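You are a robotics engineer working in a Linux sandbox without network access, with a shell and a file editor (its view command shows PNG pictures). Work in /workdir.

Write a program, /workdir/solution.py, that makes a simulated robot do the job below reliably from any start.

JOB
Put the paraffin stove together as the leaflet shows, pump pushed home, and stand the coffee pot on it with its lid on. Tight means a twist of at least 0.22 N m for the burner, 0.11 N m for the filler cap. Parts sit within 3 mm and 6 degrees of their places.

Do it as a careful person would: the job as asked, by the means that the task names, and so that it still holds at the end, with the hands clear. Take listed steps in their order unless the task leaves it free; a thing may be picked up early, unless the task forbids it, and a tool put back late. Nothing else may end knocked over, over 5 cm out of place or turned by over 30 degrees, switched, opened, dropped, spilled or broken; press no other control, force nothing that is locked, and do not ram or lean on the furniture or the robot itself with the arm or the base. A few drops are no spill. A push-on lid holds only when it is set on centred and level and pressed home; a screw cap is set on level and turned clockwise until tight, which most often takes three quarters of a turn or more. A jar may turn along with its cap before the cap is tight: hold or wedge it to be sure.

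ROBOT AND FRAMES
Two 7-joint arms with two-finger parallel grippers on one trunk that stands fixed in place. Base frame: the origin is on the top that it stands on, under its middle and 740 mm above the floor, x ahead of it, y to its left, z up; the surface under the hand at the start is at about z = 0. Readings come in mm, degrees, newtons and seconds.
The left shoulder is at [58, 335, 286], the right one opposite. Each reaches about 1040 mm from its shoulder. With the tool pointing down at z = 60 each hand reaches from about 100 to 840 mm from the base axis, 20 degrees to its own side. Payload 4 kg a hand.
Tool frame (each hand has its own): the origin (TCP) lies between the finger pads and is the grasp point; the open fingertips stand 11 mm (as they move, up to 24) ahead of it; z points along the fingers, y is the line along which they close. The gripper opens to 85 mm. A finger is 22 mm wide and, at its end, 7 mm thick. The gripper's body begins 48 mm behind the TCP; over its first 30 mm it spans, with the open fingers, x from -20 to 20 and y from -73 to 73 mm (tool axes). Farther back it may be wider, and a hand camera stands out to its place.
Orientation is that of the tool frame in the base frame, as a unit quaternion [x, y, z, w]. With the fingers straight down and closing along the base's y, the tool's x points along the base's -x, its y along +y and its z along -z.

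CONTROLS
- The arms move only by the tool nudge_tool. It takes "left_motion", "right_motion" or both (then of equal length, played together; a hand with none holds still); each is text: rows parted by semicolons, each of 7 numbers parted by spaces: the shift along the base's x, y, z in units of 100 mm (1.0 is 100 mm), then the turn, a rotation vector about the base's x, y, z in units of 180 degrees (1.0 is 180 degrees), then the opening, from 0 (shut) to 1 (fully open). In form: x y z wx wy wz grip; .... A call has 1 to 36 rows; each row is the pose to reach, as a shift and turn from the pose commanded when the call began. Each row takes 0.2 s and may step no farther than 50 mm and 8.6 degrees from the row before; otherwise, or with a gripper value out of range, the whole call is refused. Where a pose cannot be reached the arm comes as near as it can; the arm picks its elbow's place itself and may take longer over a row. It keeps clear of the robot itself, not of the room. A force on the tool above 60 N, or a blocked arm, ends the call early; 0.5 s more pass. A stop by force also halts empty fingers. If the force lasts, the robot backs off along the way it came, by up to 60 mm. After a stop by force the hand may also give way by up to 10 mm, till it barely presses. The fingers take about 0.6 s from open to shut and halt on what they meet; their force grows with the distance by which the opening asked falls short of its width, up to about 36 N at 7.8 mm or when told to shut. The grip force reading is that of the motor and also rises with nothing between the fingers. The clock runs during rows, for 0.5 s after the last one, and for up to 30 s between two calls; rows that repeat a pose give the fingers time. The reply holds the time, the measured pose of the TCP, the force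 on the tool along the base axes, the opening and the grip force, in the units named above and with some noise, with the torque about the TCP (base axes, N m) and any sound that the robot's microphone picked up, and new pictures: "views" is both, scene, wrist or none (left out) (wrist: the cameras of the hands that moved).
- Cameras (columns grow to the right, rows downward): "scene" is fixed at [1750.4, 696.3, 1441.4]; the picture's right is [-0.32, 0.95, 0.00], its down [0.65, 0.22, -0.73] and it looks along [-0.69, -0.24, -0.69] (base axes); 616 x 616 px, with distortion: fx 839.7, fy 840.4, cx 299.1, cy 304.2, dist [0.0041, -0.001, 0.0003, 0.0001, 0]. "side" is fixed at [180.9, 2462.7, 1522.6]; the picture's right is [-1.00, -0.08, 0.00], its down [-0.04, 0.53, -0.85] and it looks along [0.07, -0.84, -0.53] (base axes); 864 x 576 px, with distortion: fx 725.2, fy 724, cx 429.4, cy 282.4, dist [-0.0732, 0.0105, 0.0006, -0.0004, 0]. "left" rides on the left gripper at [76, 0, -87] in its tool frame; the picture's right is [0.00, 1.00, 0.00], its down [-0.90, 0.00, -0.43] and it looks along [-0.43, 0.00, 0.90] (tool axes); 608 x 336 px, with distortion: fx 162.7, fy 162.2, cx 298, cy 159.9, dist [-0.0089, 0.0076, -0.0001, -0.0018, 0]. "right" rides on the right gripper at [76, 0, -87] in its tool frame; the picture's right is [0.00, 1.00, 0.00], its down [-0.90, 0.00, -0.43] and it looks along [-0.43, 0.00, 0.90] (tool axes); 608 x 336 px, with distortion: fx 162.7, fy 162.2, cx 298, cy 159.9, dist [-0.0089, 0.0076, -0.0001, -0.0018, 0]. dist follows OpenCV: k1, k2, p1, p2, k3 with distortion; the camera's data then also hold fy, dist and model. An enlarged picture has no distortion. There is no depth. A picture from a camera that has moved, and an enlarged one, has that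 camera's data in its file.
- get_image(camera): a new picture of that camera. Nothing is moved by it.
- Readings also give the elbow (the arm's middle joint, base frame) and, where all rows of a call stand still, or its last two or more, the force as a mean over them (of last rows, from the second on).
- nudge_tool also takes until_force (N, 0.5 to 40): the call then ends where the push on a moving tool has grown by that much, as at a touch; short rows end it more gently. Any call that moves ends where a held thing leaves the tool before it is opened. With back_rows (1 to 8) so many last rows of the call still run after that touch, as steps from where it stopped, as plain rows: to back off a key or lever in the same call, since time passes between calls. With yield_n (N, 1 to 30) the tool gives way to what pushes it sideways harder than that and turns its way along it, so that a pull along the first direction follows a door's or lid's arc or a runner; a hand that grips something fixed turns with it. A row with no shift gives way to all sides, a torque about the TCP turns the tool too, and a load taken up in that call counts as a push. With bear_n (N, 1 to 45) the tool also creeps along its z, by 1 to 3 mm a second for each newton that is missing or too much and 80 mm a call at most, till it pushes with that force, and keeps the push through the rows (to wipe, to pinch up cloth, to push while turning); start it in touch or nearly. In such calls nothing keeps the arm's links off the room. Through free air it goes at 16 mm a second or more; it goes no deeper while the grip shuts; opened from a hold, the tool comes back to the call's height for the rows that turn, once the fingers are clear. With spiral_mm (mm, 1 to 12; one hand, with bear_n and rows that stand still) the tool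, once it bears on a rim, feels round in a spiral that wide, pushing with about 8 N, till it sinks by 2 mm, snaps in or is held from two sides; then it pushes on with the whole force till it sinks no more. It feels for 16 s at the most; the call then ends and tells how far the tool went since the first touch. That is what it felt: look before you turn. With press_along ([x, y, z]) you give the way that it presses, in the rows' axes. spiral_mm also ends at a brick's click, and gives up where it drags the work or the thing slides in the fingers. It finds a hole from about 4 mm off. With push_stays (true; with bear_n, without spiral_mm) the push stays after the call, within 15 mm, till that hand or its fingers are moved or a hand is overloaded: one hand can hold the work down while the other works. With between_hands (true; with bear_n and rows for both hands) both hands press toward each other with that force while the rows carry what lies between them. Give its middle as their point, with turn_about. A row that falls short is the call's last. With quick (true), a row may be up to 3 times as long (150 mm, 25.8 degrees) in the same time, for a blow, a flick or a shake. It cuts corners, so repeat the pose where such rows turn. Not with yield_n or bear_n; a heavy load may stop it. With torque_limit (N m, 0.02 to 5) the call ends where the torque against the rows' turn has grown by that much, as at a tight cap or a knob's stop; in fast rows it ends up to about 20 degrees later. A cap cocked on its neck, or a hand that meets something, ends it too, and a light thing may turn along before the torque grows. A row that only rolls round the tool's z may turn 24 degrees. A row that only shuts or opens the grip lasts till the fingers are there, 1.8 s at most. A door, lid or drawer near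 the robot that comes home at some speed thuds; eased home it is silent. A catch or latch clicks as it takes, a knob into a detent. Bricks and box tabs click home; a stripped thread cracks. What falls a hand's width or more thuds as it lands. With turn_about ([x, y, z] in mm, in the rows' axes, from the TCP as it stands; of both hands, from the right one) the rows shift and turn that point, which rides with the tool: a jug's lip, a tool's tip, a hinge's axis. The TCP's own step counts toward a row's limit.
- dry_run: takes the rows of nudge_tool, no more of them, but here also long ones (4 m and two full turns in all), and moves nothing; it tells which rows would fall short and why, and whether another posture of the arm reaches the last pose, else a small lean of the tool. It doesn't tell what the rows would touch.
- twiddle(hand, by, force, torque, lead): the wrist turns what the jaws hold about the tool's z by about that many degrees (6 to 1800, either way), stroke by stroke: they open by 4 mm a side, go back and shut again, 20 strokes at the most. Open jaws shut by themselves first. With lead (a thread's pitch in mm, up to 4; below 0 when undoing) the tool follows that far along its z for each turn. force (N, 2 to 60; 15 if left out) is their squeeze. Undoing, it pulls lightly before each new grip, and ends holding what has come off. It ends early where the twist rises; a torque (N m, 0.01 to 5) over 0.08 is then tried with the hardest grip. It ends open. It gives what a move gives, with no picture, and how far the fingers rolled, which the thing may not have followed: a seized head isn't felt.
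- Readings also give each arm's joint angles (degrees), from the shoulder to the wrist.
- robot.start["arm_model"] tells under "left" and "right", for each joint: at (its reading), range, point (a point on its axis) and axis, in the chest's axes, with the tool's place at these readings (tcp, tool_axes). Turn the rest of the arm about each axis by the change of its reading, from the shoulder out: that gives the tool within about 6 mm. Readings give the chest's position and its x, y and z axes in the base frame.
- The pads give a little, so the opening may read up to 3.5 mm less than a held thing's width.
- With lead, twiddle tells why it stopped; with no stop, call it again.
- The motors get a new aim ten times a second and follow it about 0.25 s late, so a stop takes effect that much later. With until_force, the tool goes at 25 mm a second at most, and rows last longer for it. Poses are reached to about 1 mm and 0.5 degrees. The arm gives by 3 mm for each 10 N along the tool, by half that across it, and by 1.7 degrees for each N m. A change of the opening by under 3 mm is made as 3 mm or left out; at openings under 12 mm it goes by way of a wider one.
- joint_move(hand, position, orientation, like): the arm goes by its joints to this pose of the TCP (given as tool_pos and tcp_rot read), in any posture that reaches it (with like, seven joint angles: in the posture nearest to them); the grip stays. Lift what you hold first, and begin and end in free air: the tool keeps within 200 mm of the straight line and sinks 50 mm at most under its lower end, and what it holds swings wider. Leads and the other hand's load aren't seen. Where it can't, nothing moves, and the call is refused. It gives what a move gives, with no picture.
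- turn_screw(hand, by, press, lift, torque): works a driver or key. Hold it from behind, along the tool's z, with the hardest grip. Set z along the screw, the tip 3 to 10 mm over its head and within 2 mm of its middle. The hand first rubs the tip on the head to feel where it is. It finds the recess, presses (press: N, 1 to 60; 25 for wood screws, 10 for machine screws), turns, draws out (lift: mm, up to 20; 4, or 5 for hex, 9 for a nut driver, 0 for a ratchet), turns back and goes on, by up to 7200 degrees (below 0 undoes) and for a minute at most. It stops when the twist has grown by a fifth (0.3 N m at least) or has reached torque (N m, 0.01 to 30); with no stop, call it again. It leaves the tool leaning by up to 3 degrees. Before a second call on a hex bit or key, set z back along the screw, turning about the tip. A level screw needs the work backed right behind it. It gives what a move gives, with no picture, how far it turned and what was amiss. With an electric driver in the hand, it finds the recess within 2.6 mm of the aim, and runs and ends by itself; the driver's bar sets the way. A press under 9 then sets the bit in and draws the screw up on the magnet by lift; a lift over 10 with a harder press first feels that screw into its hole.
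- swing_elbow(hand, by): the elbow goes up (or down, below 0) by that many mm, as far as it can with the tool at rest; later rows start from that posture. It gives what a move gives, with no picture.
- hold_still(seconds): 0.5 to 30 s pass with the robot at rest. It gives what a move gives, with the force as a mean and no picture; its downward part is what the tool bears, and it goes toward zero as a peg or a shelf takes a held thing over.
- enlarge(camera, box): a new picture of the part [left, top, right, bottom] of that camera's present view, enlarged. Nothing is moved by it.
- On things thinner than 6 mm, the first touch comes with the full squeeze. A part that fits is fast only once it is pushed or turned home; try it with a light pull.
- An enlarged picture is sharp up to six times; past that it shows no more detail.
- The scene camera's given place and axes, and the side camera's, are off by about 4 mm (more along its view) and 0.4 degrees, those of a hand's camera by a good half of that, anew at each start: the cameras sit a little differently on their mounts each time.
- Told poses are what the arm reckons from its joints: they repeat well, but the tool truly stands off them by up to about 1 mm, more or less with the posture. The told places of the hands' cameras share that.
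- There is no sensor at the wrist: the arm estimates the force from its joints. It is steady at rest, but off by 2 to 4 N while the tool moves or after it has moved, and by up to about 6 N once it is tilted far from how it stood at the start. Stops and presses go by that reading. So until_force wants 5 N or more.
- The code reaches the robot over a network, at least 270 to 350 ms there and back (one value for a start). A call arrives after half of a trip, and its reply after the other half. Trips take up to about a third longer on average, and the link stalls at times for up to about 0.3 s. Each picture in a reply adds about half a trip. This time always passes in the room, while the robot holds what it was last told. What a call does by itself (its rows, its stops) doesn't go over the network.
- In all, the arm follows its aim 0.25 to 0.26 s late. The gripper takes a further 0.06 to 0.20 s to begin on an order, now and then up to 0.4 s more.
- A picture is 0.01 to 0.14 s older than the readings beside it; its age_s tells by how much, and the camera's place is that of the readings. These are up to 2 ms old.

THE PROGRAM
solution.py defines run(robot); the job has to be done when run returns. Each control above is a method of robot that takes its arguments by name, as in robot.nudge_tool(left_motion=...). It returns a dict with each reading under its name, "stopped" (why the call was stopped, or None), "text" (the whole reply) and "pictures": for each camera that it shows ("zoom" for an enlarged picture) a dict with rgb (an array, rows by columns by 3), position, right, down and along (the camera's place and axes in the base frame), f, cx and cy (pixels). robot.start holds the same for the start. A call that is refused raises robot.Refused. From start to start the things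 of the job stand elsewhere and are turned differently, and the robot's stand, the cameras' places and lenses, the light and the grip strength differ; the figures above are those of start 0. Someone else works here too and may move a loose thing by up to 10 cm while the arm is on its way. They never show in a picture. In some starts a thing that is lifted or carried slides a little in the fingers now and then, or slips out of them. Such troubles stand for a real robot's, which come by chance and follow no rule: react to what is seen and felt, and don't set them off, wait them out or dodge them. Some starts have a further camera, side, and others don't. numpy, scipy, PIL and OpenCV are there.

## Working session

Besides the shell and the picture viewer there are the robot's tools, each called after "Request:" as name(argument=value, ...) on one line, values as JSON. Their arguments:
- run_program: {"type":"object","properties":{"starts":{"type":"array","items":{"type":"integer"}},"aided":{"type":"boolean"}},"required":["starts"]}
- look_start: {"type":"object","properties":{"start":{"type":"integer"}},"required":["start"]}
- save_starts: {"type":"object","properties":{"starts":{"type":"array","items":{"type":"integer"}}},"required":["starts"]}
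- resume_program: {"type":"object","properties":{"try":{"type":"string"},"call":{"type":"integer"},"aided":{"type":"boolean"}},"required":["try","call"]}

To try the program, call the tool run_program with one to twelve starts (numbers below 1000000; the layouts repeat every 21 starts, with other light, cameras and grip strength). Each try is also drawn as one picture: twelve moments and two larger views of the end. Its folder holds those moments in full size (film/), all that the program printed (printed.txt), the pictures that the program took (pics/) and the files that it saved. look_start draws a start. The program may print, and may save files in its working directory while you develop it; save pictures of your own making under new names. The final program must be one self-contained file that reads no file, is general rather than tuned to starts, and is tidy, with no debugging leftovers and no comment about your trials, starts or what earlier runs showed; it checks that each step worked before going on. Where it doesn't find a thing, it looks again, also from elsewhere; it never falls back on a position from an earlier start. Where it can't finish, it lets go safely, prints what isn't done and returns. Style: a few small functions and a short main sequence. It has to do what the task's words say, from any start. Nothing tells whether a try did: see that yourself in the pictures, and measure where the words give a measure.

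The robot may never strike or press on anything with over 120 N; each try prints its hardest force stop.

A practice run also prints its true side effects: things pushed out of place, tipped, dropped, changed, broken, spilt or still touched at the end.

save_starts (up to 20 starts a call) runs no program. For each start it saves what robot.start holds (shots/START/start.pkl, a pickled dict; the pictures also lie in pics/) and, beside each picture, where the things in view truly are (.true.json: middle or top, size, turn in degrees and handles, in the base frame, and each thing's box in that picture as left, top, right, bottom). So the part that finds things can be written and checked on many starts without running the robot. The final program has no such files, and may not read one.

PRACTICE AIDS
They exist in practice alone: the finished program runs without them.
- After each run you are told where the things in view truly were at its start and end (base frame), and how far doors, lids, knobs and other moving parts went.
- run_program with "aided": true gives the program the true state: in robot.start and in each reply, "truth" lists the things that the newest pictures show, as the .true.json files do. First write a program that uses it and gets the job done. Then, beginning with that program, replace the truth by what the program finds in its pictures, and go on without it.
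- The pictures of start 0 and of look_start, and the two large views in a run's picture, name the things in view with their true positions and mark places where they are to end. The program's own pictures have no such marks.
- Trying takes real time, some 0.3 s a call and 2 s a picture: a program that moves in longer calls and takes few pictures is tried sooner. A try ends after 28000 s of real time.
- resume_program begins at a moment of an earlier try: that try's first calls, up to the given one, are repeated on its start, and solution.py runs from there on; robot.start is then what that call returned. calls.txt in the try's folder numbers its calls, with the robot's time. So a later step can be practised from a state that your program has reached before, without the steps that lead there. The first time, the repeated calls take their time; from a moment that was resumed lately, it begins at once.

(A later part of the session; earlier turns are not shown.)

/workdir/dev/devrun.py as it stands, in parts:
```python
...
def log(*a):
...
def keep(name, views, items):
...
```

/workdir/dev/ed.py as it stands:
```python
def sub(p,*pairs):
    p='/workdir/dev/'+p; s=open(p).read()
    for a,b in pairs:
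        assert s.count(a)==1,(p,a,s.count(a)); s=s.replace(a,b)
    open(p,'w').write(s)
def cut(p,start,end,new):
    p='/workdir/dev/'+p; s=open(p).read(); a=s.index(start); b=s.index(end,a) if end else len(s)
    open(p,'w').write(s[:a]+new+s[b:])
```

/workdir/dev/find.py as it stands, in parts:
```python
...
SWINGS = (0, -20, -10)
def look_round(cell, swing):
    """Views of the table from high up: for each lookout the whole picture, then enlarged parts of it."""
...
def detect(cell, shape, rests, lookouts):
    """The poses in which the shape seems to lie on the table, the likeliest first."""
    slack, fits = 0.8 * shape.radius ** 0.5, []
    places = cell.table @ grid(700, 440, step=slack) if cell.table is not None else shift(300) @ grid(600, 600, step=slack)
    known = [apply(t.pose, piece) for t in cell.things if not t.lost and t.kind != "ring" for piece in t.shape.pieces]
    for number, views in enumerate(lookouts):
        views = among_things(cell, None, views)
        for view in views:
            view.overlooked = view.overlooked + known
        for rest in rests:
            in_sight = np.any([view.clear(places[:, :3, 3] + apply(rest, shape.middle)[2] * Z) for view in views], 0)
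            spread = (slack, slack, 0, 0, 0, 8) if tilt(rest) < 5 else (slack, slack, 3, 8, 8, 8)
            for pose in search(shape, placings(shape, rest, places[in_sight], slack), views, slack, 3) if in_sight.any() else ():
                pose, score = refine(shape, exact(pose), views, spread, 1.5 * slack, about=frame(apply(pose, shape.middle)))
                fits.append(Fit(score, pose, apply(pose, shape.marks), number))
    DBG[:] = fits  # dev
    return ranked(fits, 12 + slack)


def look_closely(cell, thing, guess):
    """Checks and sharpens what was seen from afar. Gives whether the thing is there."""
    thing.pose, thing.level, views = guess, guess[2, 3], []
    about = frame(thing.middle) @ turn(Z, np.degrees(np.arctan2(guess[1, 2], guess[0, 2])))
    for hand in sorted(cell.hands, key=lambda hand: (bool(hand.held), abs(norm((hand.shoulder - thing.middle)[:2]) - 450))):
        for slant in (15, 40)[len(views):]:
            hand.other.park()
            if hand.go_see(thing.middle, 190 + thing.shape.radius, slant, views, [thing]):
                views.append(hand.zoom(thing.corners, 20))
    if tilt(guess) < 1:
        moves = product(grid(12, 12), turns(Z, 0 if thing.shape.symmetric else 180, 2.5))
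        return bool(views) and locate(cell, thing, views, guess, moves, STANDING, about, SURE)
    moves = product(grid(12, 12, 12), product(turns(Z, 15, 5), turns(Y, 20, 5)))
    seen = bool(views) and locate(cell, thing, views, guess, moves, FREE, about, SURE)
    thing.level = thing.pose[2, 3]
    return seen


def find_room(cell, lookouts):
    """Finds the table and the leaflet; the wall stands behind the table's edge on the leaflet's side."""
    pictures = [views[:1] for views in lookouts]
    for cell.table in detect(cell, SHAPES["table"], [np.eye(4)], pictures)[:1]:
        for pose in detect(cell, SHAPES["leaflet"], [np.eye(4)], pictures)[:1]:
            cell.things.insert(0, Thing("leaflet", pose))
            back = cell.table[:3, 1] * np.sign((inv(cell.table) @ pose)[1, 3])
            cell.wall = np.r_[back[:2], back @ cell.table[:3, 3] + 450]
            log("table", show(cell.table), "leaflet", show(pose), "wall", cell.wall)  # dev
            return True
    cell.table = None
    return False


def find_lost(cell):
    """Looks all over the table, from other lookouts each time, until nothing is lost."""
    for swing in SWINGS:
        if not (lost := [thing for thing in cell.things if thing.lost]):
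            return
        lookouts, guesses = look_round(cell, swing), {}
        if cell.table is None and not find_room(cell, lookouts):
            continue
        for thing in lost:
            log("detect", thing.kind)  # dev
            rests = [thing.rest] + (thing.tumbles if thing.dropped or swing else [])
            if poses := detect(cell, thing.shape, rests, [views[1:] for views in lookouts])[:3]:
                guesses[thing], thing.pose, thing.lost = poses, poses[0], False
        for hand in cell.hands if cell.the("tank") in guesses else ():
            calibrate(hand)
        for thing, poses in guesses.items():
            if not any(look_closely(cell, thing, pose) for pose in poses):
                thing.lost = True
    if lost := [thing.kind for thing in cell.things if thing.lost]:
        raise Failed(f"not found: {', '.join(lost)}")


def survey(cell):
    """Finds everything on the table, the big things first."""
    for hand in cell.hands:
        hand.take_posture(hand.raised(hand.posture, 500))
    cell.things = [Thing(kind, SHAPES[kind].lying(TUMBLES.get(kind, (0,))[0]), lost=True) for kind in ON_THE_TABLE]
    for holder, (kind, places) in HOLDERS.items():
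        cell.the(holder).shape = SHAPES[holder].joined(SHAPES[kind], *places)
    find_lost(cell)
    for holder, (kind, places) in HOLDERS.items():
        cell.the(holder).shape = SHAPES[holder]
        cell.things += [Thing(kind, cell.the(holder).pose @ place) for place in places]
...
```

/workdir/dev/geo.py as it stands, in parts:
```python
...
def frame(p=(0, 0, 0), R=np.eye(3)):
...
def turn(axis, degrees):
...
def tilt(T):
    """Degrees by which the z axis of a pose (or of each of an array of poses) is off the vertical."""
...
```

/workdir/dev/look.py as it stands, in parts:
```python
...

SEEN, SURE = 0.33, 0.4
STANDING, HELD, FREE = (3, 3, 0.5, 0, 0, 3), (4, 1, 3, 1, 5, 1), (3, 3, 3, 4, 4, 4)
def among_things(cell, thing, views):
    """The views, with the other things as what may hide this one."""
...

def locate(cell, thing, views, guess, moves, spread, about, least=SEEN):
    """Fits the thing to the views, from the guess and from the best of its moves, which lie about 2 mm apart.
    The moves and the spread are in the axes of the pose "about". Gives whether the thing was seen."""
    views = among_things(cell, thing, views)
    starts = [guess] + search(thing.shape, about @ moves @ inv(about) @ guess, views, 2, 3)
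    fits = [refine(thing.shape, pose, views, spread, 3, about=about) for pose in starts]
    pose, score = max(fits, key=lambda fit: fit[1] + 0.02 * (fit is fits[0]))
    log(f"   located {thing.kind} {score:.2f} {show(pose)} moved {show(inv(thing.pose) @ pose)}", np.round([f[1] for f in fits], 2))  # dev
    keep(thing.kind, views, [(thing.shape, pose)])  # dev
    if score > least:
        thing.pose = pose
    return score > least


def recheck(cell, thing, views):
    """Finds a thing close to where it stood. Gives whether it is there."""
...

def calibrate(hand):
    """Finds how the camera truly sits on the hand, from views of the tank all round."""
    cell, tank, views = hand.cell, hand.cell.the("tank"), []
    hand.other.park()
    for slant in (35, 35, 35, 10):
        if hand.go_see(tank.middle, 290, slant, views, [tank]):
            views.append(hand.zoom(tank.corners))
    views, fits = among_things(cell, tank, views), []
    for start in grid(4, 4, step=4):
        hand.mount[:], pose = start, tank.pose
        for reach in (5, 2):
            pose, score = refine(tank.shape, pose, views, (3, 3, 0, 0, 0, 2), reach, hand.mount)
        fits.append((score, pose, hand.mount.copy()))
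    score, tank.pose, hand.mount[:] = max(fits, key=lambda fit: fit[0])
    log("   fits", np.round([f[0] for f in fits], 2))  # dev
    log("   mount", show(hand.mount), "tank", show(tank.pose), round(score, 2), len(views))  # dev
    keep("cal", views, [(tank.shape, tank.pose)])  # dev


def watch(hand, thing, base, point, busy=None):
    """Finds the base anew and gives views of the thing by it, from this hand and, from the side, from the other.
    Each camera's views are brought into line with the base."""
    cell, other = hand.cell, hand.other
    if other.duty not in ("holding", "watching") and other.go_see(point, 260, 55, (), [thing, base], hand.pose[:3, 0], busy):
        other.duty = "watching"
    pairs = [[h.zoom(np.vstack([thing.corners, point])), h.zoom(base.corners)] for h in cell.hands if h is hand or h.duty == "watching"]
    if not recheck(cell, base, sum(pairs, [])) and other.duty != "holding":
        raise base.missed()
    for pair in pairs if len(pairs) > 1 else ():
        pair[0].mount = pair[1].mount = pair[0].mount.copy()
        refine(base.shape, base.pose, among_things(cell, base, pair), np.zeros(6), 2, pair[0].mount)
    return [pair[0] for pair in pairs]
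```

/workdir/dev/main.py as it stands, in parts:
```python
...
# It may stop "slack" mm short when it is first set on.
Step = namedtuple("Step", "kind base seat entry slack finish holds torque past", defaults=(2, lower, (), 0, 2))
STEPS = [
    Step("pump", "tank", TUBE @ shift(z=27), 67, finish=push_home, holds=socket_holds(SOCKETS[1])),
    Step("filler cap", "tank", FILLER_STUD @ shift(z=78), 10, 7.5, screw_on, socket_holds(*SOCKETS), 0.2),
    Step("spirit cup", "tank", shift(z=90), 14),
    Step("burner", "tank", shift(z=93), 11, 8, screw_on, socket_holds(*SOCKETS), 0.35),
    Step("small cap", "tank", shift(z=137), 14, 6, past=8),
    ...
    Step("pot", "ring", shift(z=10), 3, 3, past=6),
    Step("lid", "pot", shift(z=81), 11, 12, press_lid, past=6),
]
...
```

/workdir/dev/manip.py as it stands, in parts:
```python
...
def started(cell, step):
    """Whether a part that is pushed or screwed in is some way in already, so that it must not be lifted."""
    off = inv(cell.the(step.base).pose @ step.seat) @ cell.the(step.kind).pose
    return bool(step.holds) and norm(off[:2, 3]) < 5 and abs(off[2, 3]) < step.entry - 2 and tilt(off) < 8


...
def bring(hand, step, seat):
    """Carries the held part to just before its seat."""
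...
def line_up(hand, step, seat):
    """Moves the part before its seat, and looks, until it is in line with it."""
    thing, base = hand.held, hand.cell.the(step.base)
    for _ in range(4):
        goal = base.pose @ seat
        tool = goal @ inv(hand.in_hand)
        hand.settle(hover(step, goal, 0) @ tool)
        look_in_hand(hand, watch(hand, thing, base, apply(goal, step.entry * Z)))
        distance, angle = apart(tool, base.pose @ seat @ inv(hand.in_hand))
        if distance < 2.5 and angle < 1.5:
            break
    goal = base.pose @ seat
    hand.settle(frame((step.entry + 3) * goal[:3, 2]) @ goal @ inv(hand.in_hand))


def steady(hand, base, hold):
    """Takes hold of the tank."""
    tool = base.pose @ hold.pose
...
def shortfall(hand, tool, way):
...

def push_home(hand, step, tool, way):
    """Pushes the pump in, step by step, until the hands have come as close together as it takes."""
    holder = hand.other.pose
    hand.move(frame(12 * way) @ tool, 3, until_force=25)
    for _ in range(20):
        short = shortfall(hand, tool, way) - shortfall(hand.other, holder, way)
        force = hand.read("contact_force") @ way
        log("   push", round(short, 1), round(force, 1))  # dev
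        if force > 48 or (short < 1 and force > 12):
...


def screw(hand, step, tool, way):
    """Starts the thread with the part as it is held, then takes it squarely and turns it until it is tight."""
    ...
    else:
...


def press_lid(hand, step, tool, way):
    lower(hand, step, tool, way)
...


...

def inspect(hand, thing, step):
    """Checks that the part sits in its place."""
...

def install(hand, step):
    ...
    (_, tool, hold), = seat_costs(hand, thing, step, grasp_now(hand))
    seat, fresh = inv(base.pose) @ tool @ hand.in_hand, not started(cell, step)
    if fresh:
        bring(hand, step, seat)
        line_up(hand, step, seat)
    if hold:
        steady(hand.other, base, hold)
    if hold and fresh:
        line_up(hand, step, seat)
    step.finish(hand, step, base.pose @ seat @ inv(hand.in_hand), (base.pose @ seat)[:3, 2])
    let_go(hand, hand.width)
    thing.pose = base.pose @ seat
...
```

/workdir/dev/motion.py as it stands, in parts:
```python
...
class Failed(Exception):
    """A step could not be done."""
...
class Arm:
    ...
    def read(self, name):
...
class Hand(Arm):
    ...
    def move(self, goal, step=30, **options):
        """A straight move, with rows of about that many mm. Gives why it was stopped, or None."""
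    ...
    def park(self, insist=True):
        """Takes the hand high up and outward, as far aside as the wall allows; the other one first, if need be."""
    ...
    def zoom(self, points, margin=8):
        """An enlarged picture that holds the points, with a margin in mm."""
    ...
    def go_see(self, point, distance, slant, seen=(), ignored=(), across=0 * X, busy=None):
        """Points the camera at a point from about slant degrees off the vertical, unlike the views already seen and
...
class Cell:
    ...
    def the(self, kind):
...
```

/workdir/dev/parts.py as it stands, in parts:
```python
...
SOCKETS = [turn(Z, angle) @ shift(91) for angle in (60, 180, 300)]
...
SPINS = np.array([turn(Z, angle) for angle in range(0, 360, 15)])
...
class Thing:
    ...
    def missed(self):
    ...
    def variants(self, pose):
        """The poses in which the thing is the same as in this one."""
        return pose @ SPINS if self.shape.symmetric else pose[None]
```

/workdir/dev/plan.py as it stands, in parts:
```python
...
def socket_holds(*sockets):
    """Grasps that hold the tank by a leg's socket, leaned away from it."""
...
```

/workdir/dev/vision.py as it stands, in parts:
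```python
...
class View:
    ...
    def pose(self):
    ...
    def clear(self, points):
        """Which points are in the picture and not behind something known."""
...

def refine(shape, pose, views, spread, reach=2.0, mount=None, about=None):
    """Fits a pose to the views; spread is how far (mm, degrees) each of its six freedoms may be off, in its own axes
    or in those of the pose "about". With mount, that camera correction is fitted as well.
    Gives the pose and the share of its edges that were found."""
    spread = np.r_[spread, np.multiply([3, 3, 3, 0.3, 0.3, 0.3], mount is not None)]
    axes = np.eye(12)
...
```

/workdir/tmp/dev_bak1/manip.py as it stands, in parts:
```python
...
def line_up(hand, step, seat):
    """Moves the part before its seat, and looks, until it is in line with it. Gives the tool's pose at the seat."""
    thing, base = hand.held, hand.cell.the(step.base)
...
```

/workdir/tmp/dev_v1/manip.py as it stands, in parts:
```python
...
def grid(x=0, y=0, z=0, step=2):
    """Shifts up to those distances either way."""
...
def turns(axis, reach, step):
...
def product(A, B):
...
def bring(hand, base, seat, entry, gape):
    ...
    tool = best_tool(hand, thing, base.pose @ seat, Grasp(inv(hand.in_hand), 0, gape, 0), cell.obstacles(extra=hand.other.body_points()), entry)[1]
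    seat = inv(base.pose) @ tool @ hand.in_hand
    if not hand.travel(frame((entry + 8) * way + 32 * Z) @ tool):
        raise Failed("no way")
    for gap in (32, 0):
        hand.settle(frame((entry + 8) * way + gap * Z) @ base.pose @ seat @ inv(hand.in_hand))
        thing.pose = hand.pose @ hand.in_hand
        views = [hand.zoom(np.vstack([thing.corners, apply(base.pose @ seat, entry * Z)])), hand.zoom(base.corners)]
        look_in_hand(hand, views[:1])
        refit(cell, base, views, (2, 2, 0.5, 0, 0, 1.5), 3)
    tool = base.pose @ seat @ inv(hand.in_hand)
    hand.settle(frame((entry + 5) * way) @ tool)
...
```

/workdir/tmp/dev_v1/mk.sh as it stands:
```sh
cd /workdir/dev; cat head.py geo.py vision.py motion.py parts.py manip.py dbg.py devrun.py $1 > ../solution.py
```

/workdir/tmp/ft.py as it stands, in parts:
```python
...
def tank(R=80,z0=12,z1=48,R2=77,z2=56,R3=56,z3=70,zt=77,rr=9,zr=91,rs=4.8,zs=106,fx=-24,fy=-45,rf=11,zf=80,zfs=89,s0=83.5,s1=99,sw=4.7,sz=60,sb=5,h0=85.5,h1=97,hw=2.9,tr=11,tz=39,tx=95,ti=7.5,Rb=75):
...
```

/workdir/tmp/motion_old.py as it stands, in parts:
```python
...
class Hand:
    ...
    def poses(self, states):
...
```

View /workdir/tmp/m.png

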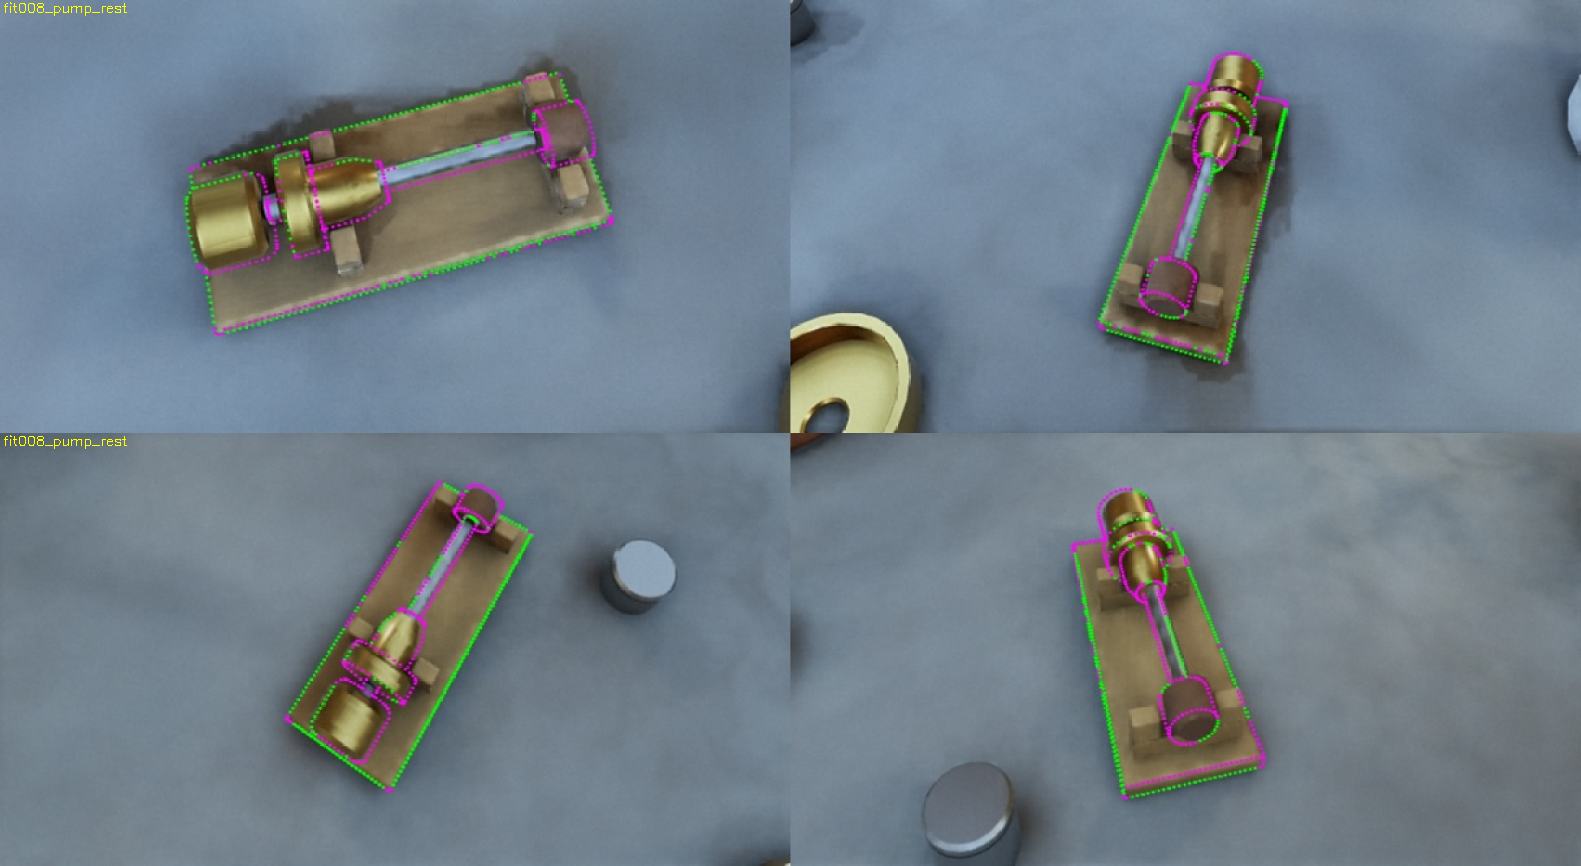

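```bash
cd /workdir; python3 - <<'E'
exec(open('/workdir/dev/ed.py').read())
sub('vision.py',('reach=2.0, mount=None, about=None):','reach=2.0, about=None, mount=None, play=0):'),
('''With mount, that camera correction is fitted as well.
    Gives''','''With mount, that camera correction is fitted as well, within about play mm.
    Gives'''),
('np.multiply([3, 3, 3, 0.3, 0.3, 0.3], mount is not None)]','np.multiply([1, 1, 1, 0.1, 0.1, 0.1], play)]'))
sub('look.py',('SEEN, SURE = 0.33, 0.4','SEEN, SURE = 0.28, 0.45'),('spread, about, least=SEEN):','spread, about):'),
('Gives whether the thing was seen."""','Gives its score, or 0 if it isn\'t seen."""'),
('''    if score > least:
        thing.pose = pose
    return score > least''','''    if score < SEEN:
        return 0
    thing.pose = pose
    return score'''),('spread, 3, about=about)','spread, 3, about)'),
('def calibrate(hand):','def calibrate(hand, lookouts):'),('from views of the tank all round.','from views of the tank from near and far.'),
('''    views, fits = among_things(cell, tank, views), []
''','''    views += [view for some in lookouts for view in some if view.mount is hand.mount and view.clear(tank.corners).any()]
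    views, fits = among_things(cell, tank, views), []
'''),('(3, 3, 0, 0, 0, 2), reach, hand.mount)','(3, 3, 0, 0, 0, 2), reach, mount=hand.mount, play=3)'),
('keep("cal", views,','keep("cal", views[:4],'))
cut('look.py','def watch(',None,'''def watch(hand, thing, base, point, busy=None):
    """Views of the thing from this hand and, from the side, from the other. With both, the base is found anew and
    each camera's view is brought into line with it."""
    cell, other, points = hand.cell, hand.other, np.vstack([thing.corners, point])
    if other.duty != "watching" and not other.go_see(point, 260, 55, (), [thing, base], hand.pose[:3, 0], busy):
        return [hand.zoom(points)]
    other.duty = "watching"
    pairs = [[h.zoom(points), h.zoom(base.corners)] for h in cell.hands]
    if not recheck(cell, base, sum(pairs, [])):
        raise base.missed()
    for pair in pairs:
        pair[0].mount = pair[1].mount = pair[0].mount.copy()
        refine(base.shape, base.pose, among_things(cell, base, pair), np.zeros(6), mount=pair[0].mount, play=0.7)
    return [pair[0] for pair in pairs]
''')
cut('find.py','def look_closely','def find_room','''def look_closely(cell, thing, guess):
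    """Checks and sharpens what was seen from afar. Gives the score and the pose."""
    thing.pose, thing.lost, views = guess, False, []
    about = frame(thing.middle) @ turn(Z, np.degrees(np.arctan2(guess[1, 2], guess[0, 2])))
    for hand in sorted(cell.hands, key=lambda hand: (bool(hand.held), abs(norm((hand.shoulder - thing.middle)[:2]) - 450))):
        for slant in (15, 40)[len(views):]:
            hand.other.park()
            if hand.go_see(thing.middle, 190 + thing.shape.radius, slant, views, [thing]):
                views.append(hand.zoom(thing.corners, 20))
    if tilt(guess) < 1:
        moves, spread = product(grid(12, 12), turns(Z, 0 if thing.shape.symmetric else 180, 2.5)), (3, 3, 0, 0, 0, 3)
    else:
        moves, spread = product(grid(12, 12, 12), product(turns(Z, 15, 5), turns(Y, 20, 5))), FREE
    return locate(cell, thing, views, guess, moves, spread, about) if views else 0, thing.pose


def confirm(cell, thing, guesses):
    """Settles on the best of the guesses for a thing, by close looks; without any good one it stays lost."""
    best = (0, thing.pose)
    for guess in guesses:
        if best[0] < SURE:
            best = max(best, look_closely(cell, thing, guess), key=lambda option: option[0])
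    thing.pose, thing.level, thing.lost = best[1], best[1][2, 3], best[0] == 0


''')
cut('find.py','def find_lost','def survey','''def find_things(cell, things, lookouts, anyhow):
    """Looks for the things as they were last set down and, if dropped or with anyhow, as they may have tumbled.
    The big ones are placed roughly before a hand goes near."""
    def guesses(thing):
        log("detect", thing.kind)  # dev
        return detect(cell, thing.shape, [thing.rest] + (thing.tumbles if thing.dropped or anyhow else []), lookouts)[:3]

    rough = {}
    for thing in things:
        if thing.shape.radius > 100 and (poses := guesses(thing)):
            rough[thing], thing.pose, thing.lost = poses, poses[0], False
    for hand in cell.hands if cell.the("tank") in rough else ():
        calibrate(hand, lookouts)
    for thing in things:
        confirm(cell, thing, rough.get(thing) or guesses(thing))


def find_lost(cell):
    """Looks all over the table, from other lookouts each time, until nothing is lost."""
    for swing in SWINGS:
        if lost := [thing for thing in cell.things if thing.lost]:
            lookouts = look_round(cell, swing)
            if cell.table is not None or find_room(cell, [views[:1] for views in lookouts]):
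                find_things(cell, lost, [views[1:] for views in lookouts], swing != 0)
    if lost := [thing.kind for thing in cell.things if thing.lost]:
        raise Failed(f"not found: {', '.join(lost)}")


''')
sub('find.py',('''def find_room(cell, lookouts):''','def find_room(cell, pictures):'),('    pictures = [views[:1] for views in lookouts]\n',''),('1.5 * slack, about=frame(','1.5 * slack, frame('))
sub('parts.py',('''        return pose @ SPINS if self.shape.symmetric else pose[None]''','''        level = turn(Z, np.degrees(np.arctan2(pose[2, 1], pose[2, 0])) * (tilt(pose) > 20))
        return pose @ level @ SPINS if self.shape.symmetric else pose[None]'''))
cut('manip.py','def push_home','def screw(','''def insert(hand, step, tool, way):
    """Puts the pump's leather into the tube."""
    hand.move(frame((step.entry - 20) * way) @ tool, 3, until_force=9)


def push_home(hand, step, tool, way):
    """Pushes the pump in, step by step, until the hands have come as close together as it takes."""
    holder = hand.other.pose
    hand.move(frame(12 * way) @ tool, 3, until_force=20)
    if shortfall(hand, tool, way) > 25:
        raise Failed("the pump didn't go in")
    for _ in range(20):
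        short = shortfall(hand, tool, way) - shortfall(hand.other, holder, way)
        force = hand.read("contact_force") @ way
        log("   push", round(short, 1), round(force, 1))  # dev
        if force > 48 or (short < 1 and force > 12):
            break
        hand.move(frame(-3 * way) @ hand.aim, 2)
    hand.move(frame(max(0, force) / 1.4 * way) @ hand.aim, 3)


''')
cut('manip.py','def press_lid','def inspect','''def press(hand, step, tool, way):
    """Presses the lid home."""
    for _ in range(3):
        hand.move(frame(-4 * way) @ hand.aim, 1)
        log("   pressed", round(shortfall(hand, tool, way), 2), hand.read("contact_force"))  # dev
    hand.move(tool)


''')
sub('manip.py',('''    seat, fresh = inv(base.pose) @ tool @ hand.in_hand, not started(cell, step)
    if fresh:
        bring(hand, step, seat)
        line_up(hand, step, seat)
    if hold:
        steady(hand.other, base, hold)
    if hold and fresh:
        line_up(hand, step, seat)
    step.finish(hand, step, base.pose @ seat @ inv(hand.in_hand), (base.pose @ seat)[:3, 2])
''','''    seat = inv(base.pose) @ tool @ hand.in_hand
    if not started(cell, step):
        bring(hand, step, seat)
        tool = line_up(hand, step, seat)
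        step.enter(hand, step, tool, (base.pose @ seat)[:3, 2])
    if hold:
        steady(hand.other, base, hold)
    if step.finish:
        step.finish(hand, step, tool, (base.pose @ seat)[:3, 2])
'''),('''until it is in line with it."""''','''until it is in line with it. Gives the tool's pose at the seat."""'''),
('''@ goal @ inv(hand.in_hand))


def steady''','''@ goal @ inv(hand.in_hand))
    return goal @ inv(hand.in_hand)


def steady'''),
('''    return bool(step.holds) and norm(off[:2, 3]) < 5 and abs(off[2, 3]) < step.entry - 2 and tilt(off) < 8''','''    return bool(step.holds) and norm(off[:2, 3]) < 5 and abs(off[2, 3]) < min(20, step.entry - 6) and tilt(off) < 8'''))
sub('main.py',('slack finish holds torque past", defaults=(2, lower, (), 0, 2))','slack past enter finish holds torque", defaults=(2, 2, lower, None, (), 0))'),
('67, finish=push_home, holds=','67, enter=insert, finish=push_home, holds='),
('10, 7.5, screw_on, socket_holds(*SOCKETS), 0.2)','10, 7.5, finish=screw, holds=socket_holds(*SOCKETS), torque=0.2)'),
('11, 8, screw_on, socket_holds(*SOCKETS), 0.35)','11, 8, finish=screw, holds=socket_holds(*SOCKETS), torque=0.35)'),
('11, 12, press_lid, past=6)','11, 12, past=6, finish=press)'))
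E
sed -n '/^def inspect/,$p' dev/manip.py; grep -n "lowered\|spiralled" -B3 runs/024_start49/log.txt | grep -A3 -B3 -- "-3.09" | cut -c1-230
```

```text
def inspect(hand, thing, step):
    """Checks that the part sits in its place."""
    cell, base = hand.cell, hand.cell.the(step.base)
    views = watch(hand, thing, base, apply(base.pose @ step.seat, step.entry * Z))
    goal = base.pose @ step.seat
    moves = grid(6, 6, 14) if step.kind != "pump" else grid(14, 14, 4)
    thing.lost = not locate(cell, thing, views, goal, moves, FREE, frame(apply(goal, thing.shape.middle)))
    off = inv(goal) @ thing.pose
    distance = norm(apply(off, thing.shape.middle) - thing.shape.middle)
    angle = tilt(off) if thing.shape.symmetric else apart(off, np.eye(4))[1]
    log(f"== {thing.kind} off {distance:.1f} mm {angle:.1f} deg", show(off))  # dev
    thing.level, thing.dropped = thing.pose[2, 3], thing.lost
    if thing.lost or distance > 2.5 or angle > 5:
        raise Failed(f"the {thing.kind} doesn't sit in its place")


def install(hand, step):
    """Fits the part that the hand holds."""
    cell, thing, base = hand.cell, hand.held, hand.cell.the(step.base)
    (_, tool, hold), = seat_costs(hand, thing, step, grasp_now(hand))
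    seat = inv(base.pose) @ tool @ hand.in_hand
    if not started(cell, step):
        bring(hand, step, seat)
        tool = line_up(hand, step, seat)
        step.enter(hand, step, tool, (base.pose @ seat)[:3, 2])
    if hold:
        steady(hand.other, base, hold)
    if step.finish:
        step.finish(hand, step, tool, (base.pose @ seat)[:3, 2])
    let_go(hand, hand.width)
    thing.pose = base.pose @ seat
    if hold:
        let_go(hand.other)
    inspect(hand, thing, step)
    if step.base == "tank" and step.kind != "ring":
        base.shape = base.shape.joined(thing.shape, step.seat)
        cell.things.remove(thing)
    else:
        thing.rest_at(frame(thing.pose[:3, 3], (base.pose @ step.seat)[:3, :3]))
589-   located small cap 0.53 [373.52  34.42 157.2 ] ypr [60.08  0.32  0.04] moved [ 0.08  0.55 -1.55] ypr [ 0.02  0.14 -0.  ] [0.53 0.53 0.52 0.4 ]
590-#448 t=1229.4 nudge_tool  L p=[374.2, 33.4, 191.5] F=[1.3, -2.7, 0.0] T=[0.25, 0.3, -0.02] w=23.2 g=20.3 
591-#449 t=1233.0 nudge_tool {'until_force': 9} L p=[374.7, 32.7, 171.8] F=[1.5, -2.1, 2.6] T=[0.12, 0.18, 0.1] w=23.2 g=19.9 stopped in row 13 (left hand): the force on the tool changed by as much as was asked; the commanded pose
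592:   lowered -3.09
--
637-   located small cap 0.77 [375.82  34.68 158.27] ypr [135.21  -0.16   0.3 ] moved [0.69 0.07 0.39] ypr [-0.05 -0.22  0.28] [0.77 0.77 0.48 0.65]
638-#484 t=1313.5 nudge_tool  R p=[377.0, 38.3, 189.4] F=[-1.2, 0.8, -0.5] T=[-0.17, -0.06, -0.03] w=23.2 g=20.1 
```

```bash
cd /workdir && wc -l dev/*.py && cat dev/mk.sh
```

```text
    21 dev/a1.py
    44 dev/base0.py
    59 dev/bundle.py
    57 dev/dbg.py
    68 dev/devrun.py
    44 dev/e1.py
    24 dev/e2.py
    26 dev/e3.py
    44 dev/e4.py
    28 dev/e5.py
    22 dev/e6.py
    36 dev/e7.py
    27 dev/e8.py
    15 dev/e9.py
     8 dev/ed.py
   137 dev/find.py
   172 dev/geo.py
    12 dev/head.py
     1 dev/lib.py
    80 dev/look.py
    86 dev/main.py
   220 dev/manip.py
    69 dev/mock.py
    12 dev/mont.py
   364 dev/motion.py
     1 dev/none.py
    25 dev/par.py
   113 dev/parts.py
   180 dev/plan.py
    18 dev/rv.py
    18 dev/stack.py
     8 dev/sv.py
    25 dev/truth.py
   171 dev/vision.py
    30 dev/x.py
  2265 total
cd /workdir/dev; for f in head geo vision motion parts look find plan manip main; do cat $f.py; echo; echo; done > ../solution.py; cat dbg.py devrun.py $1 >> ../solution.py
```

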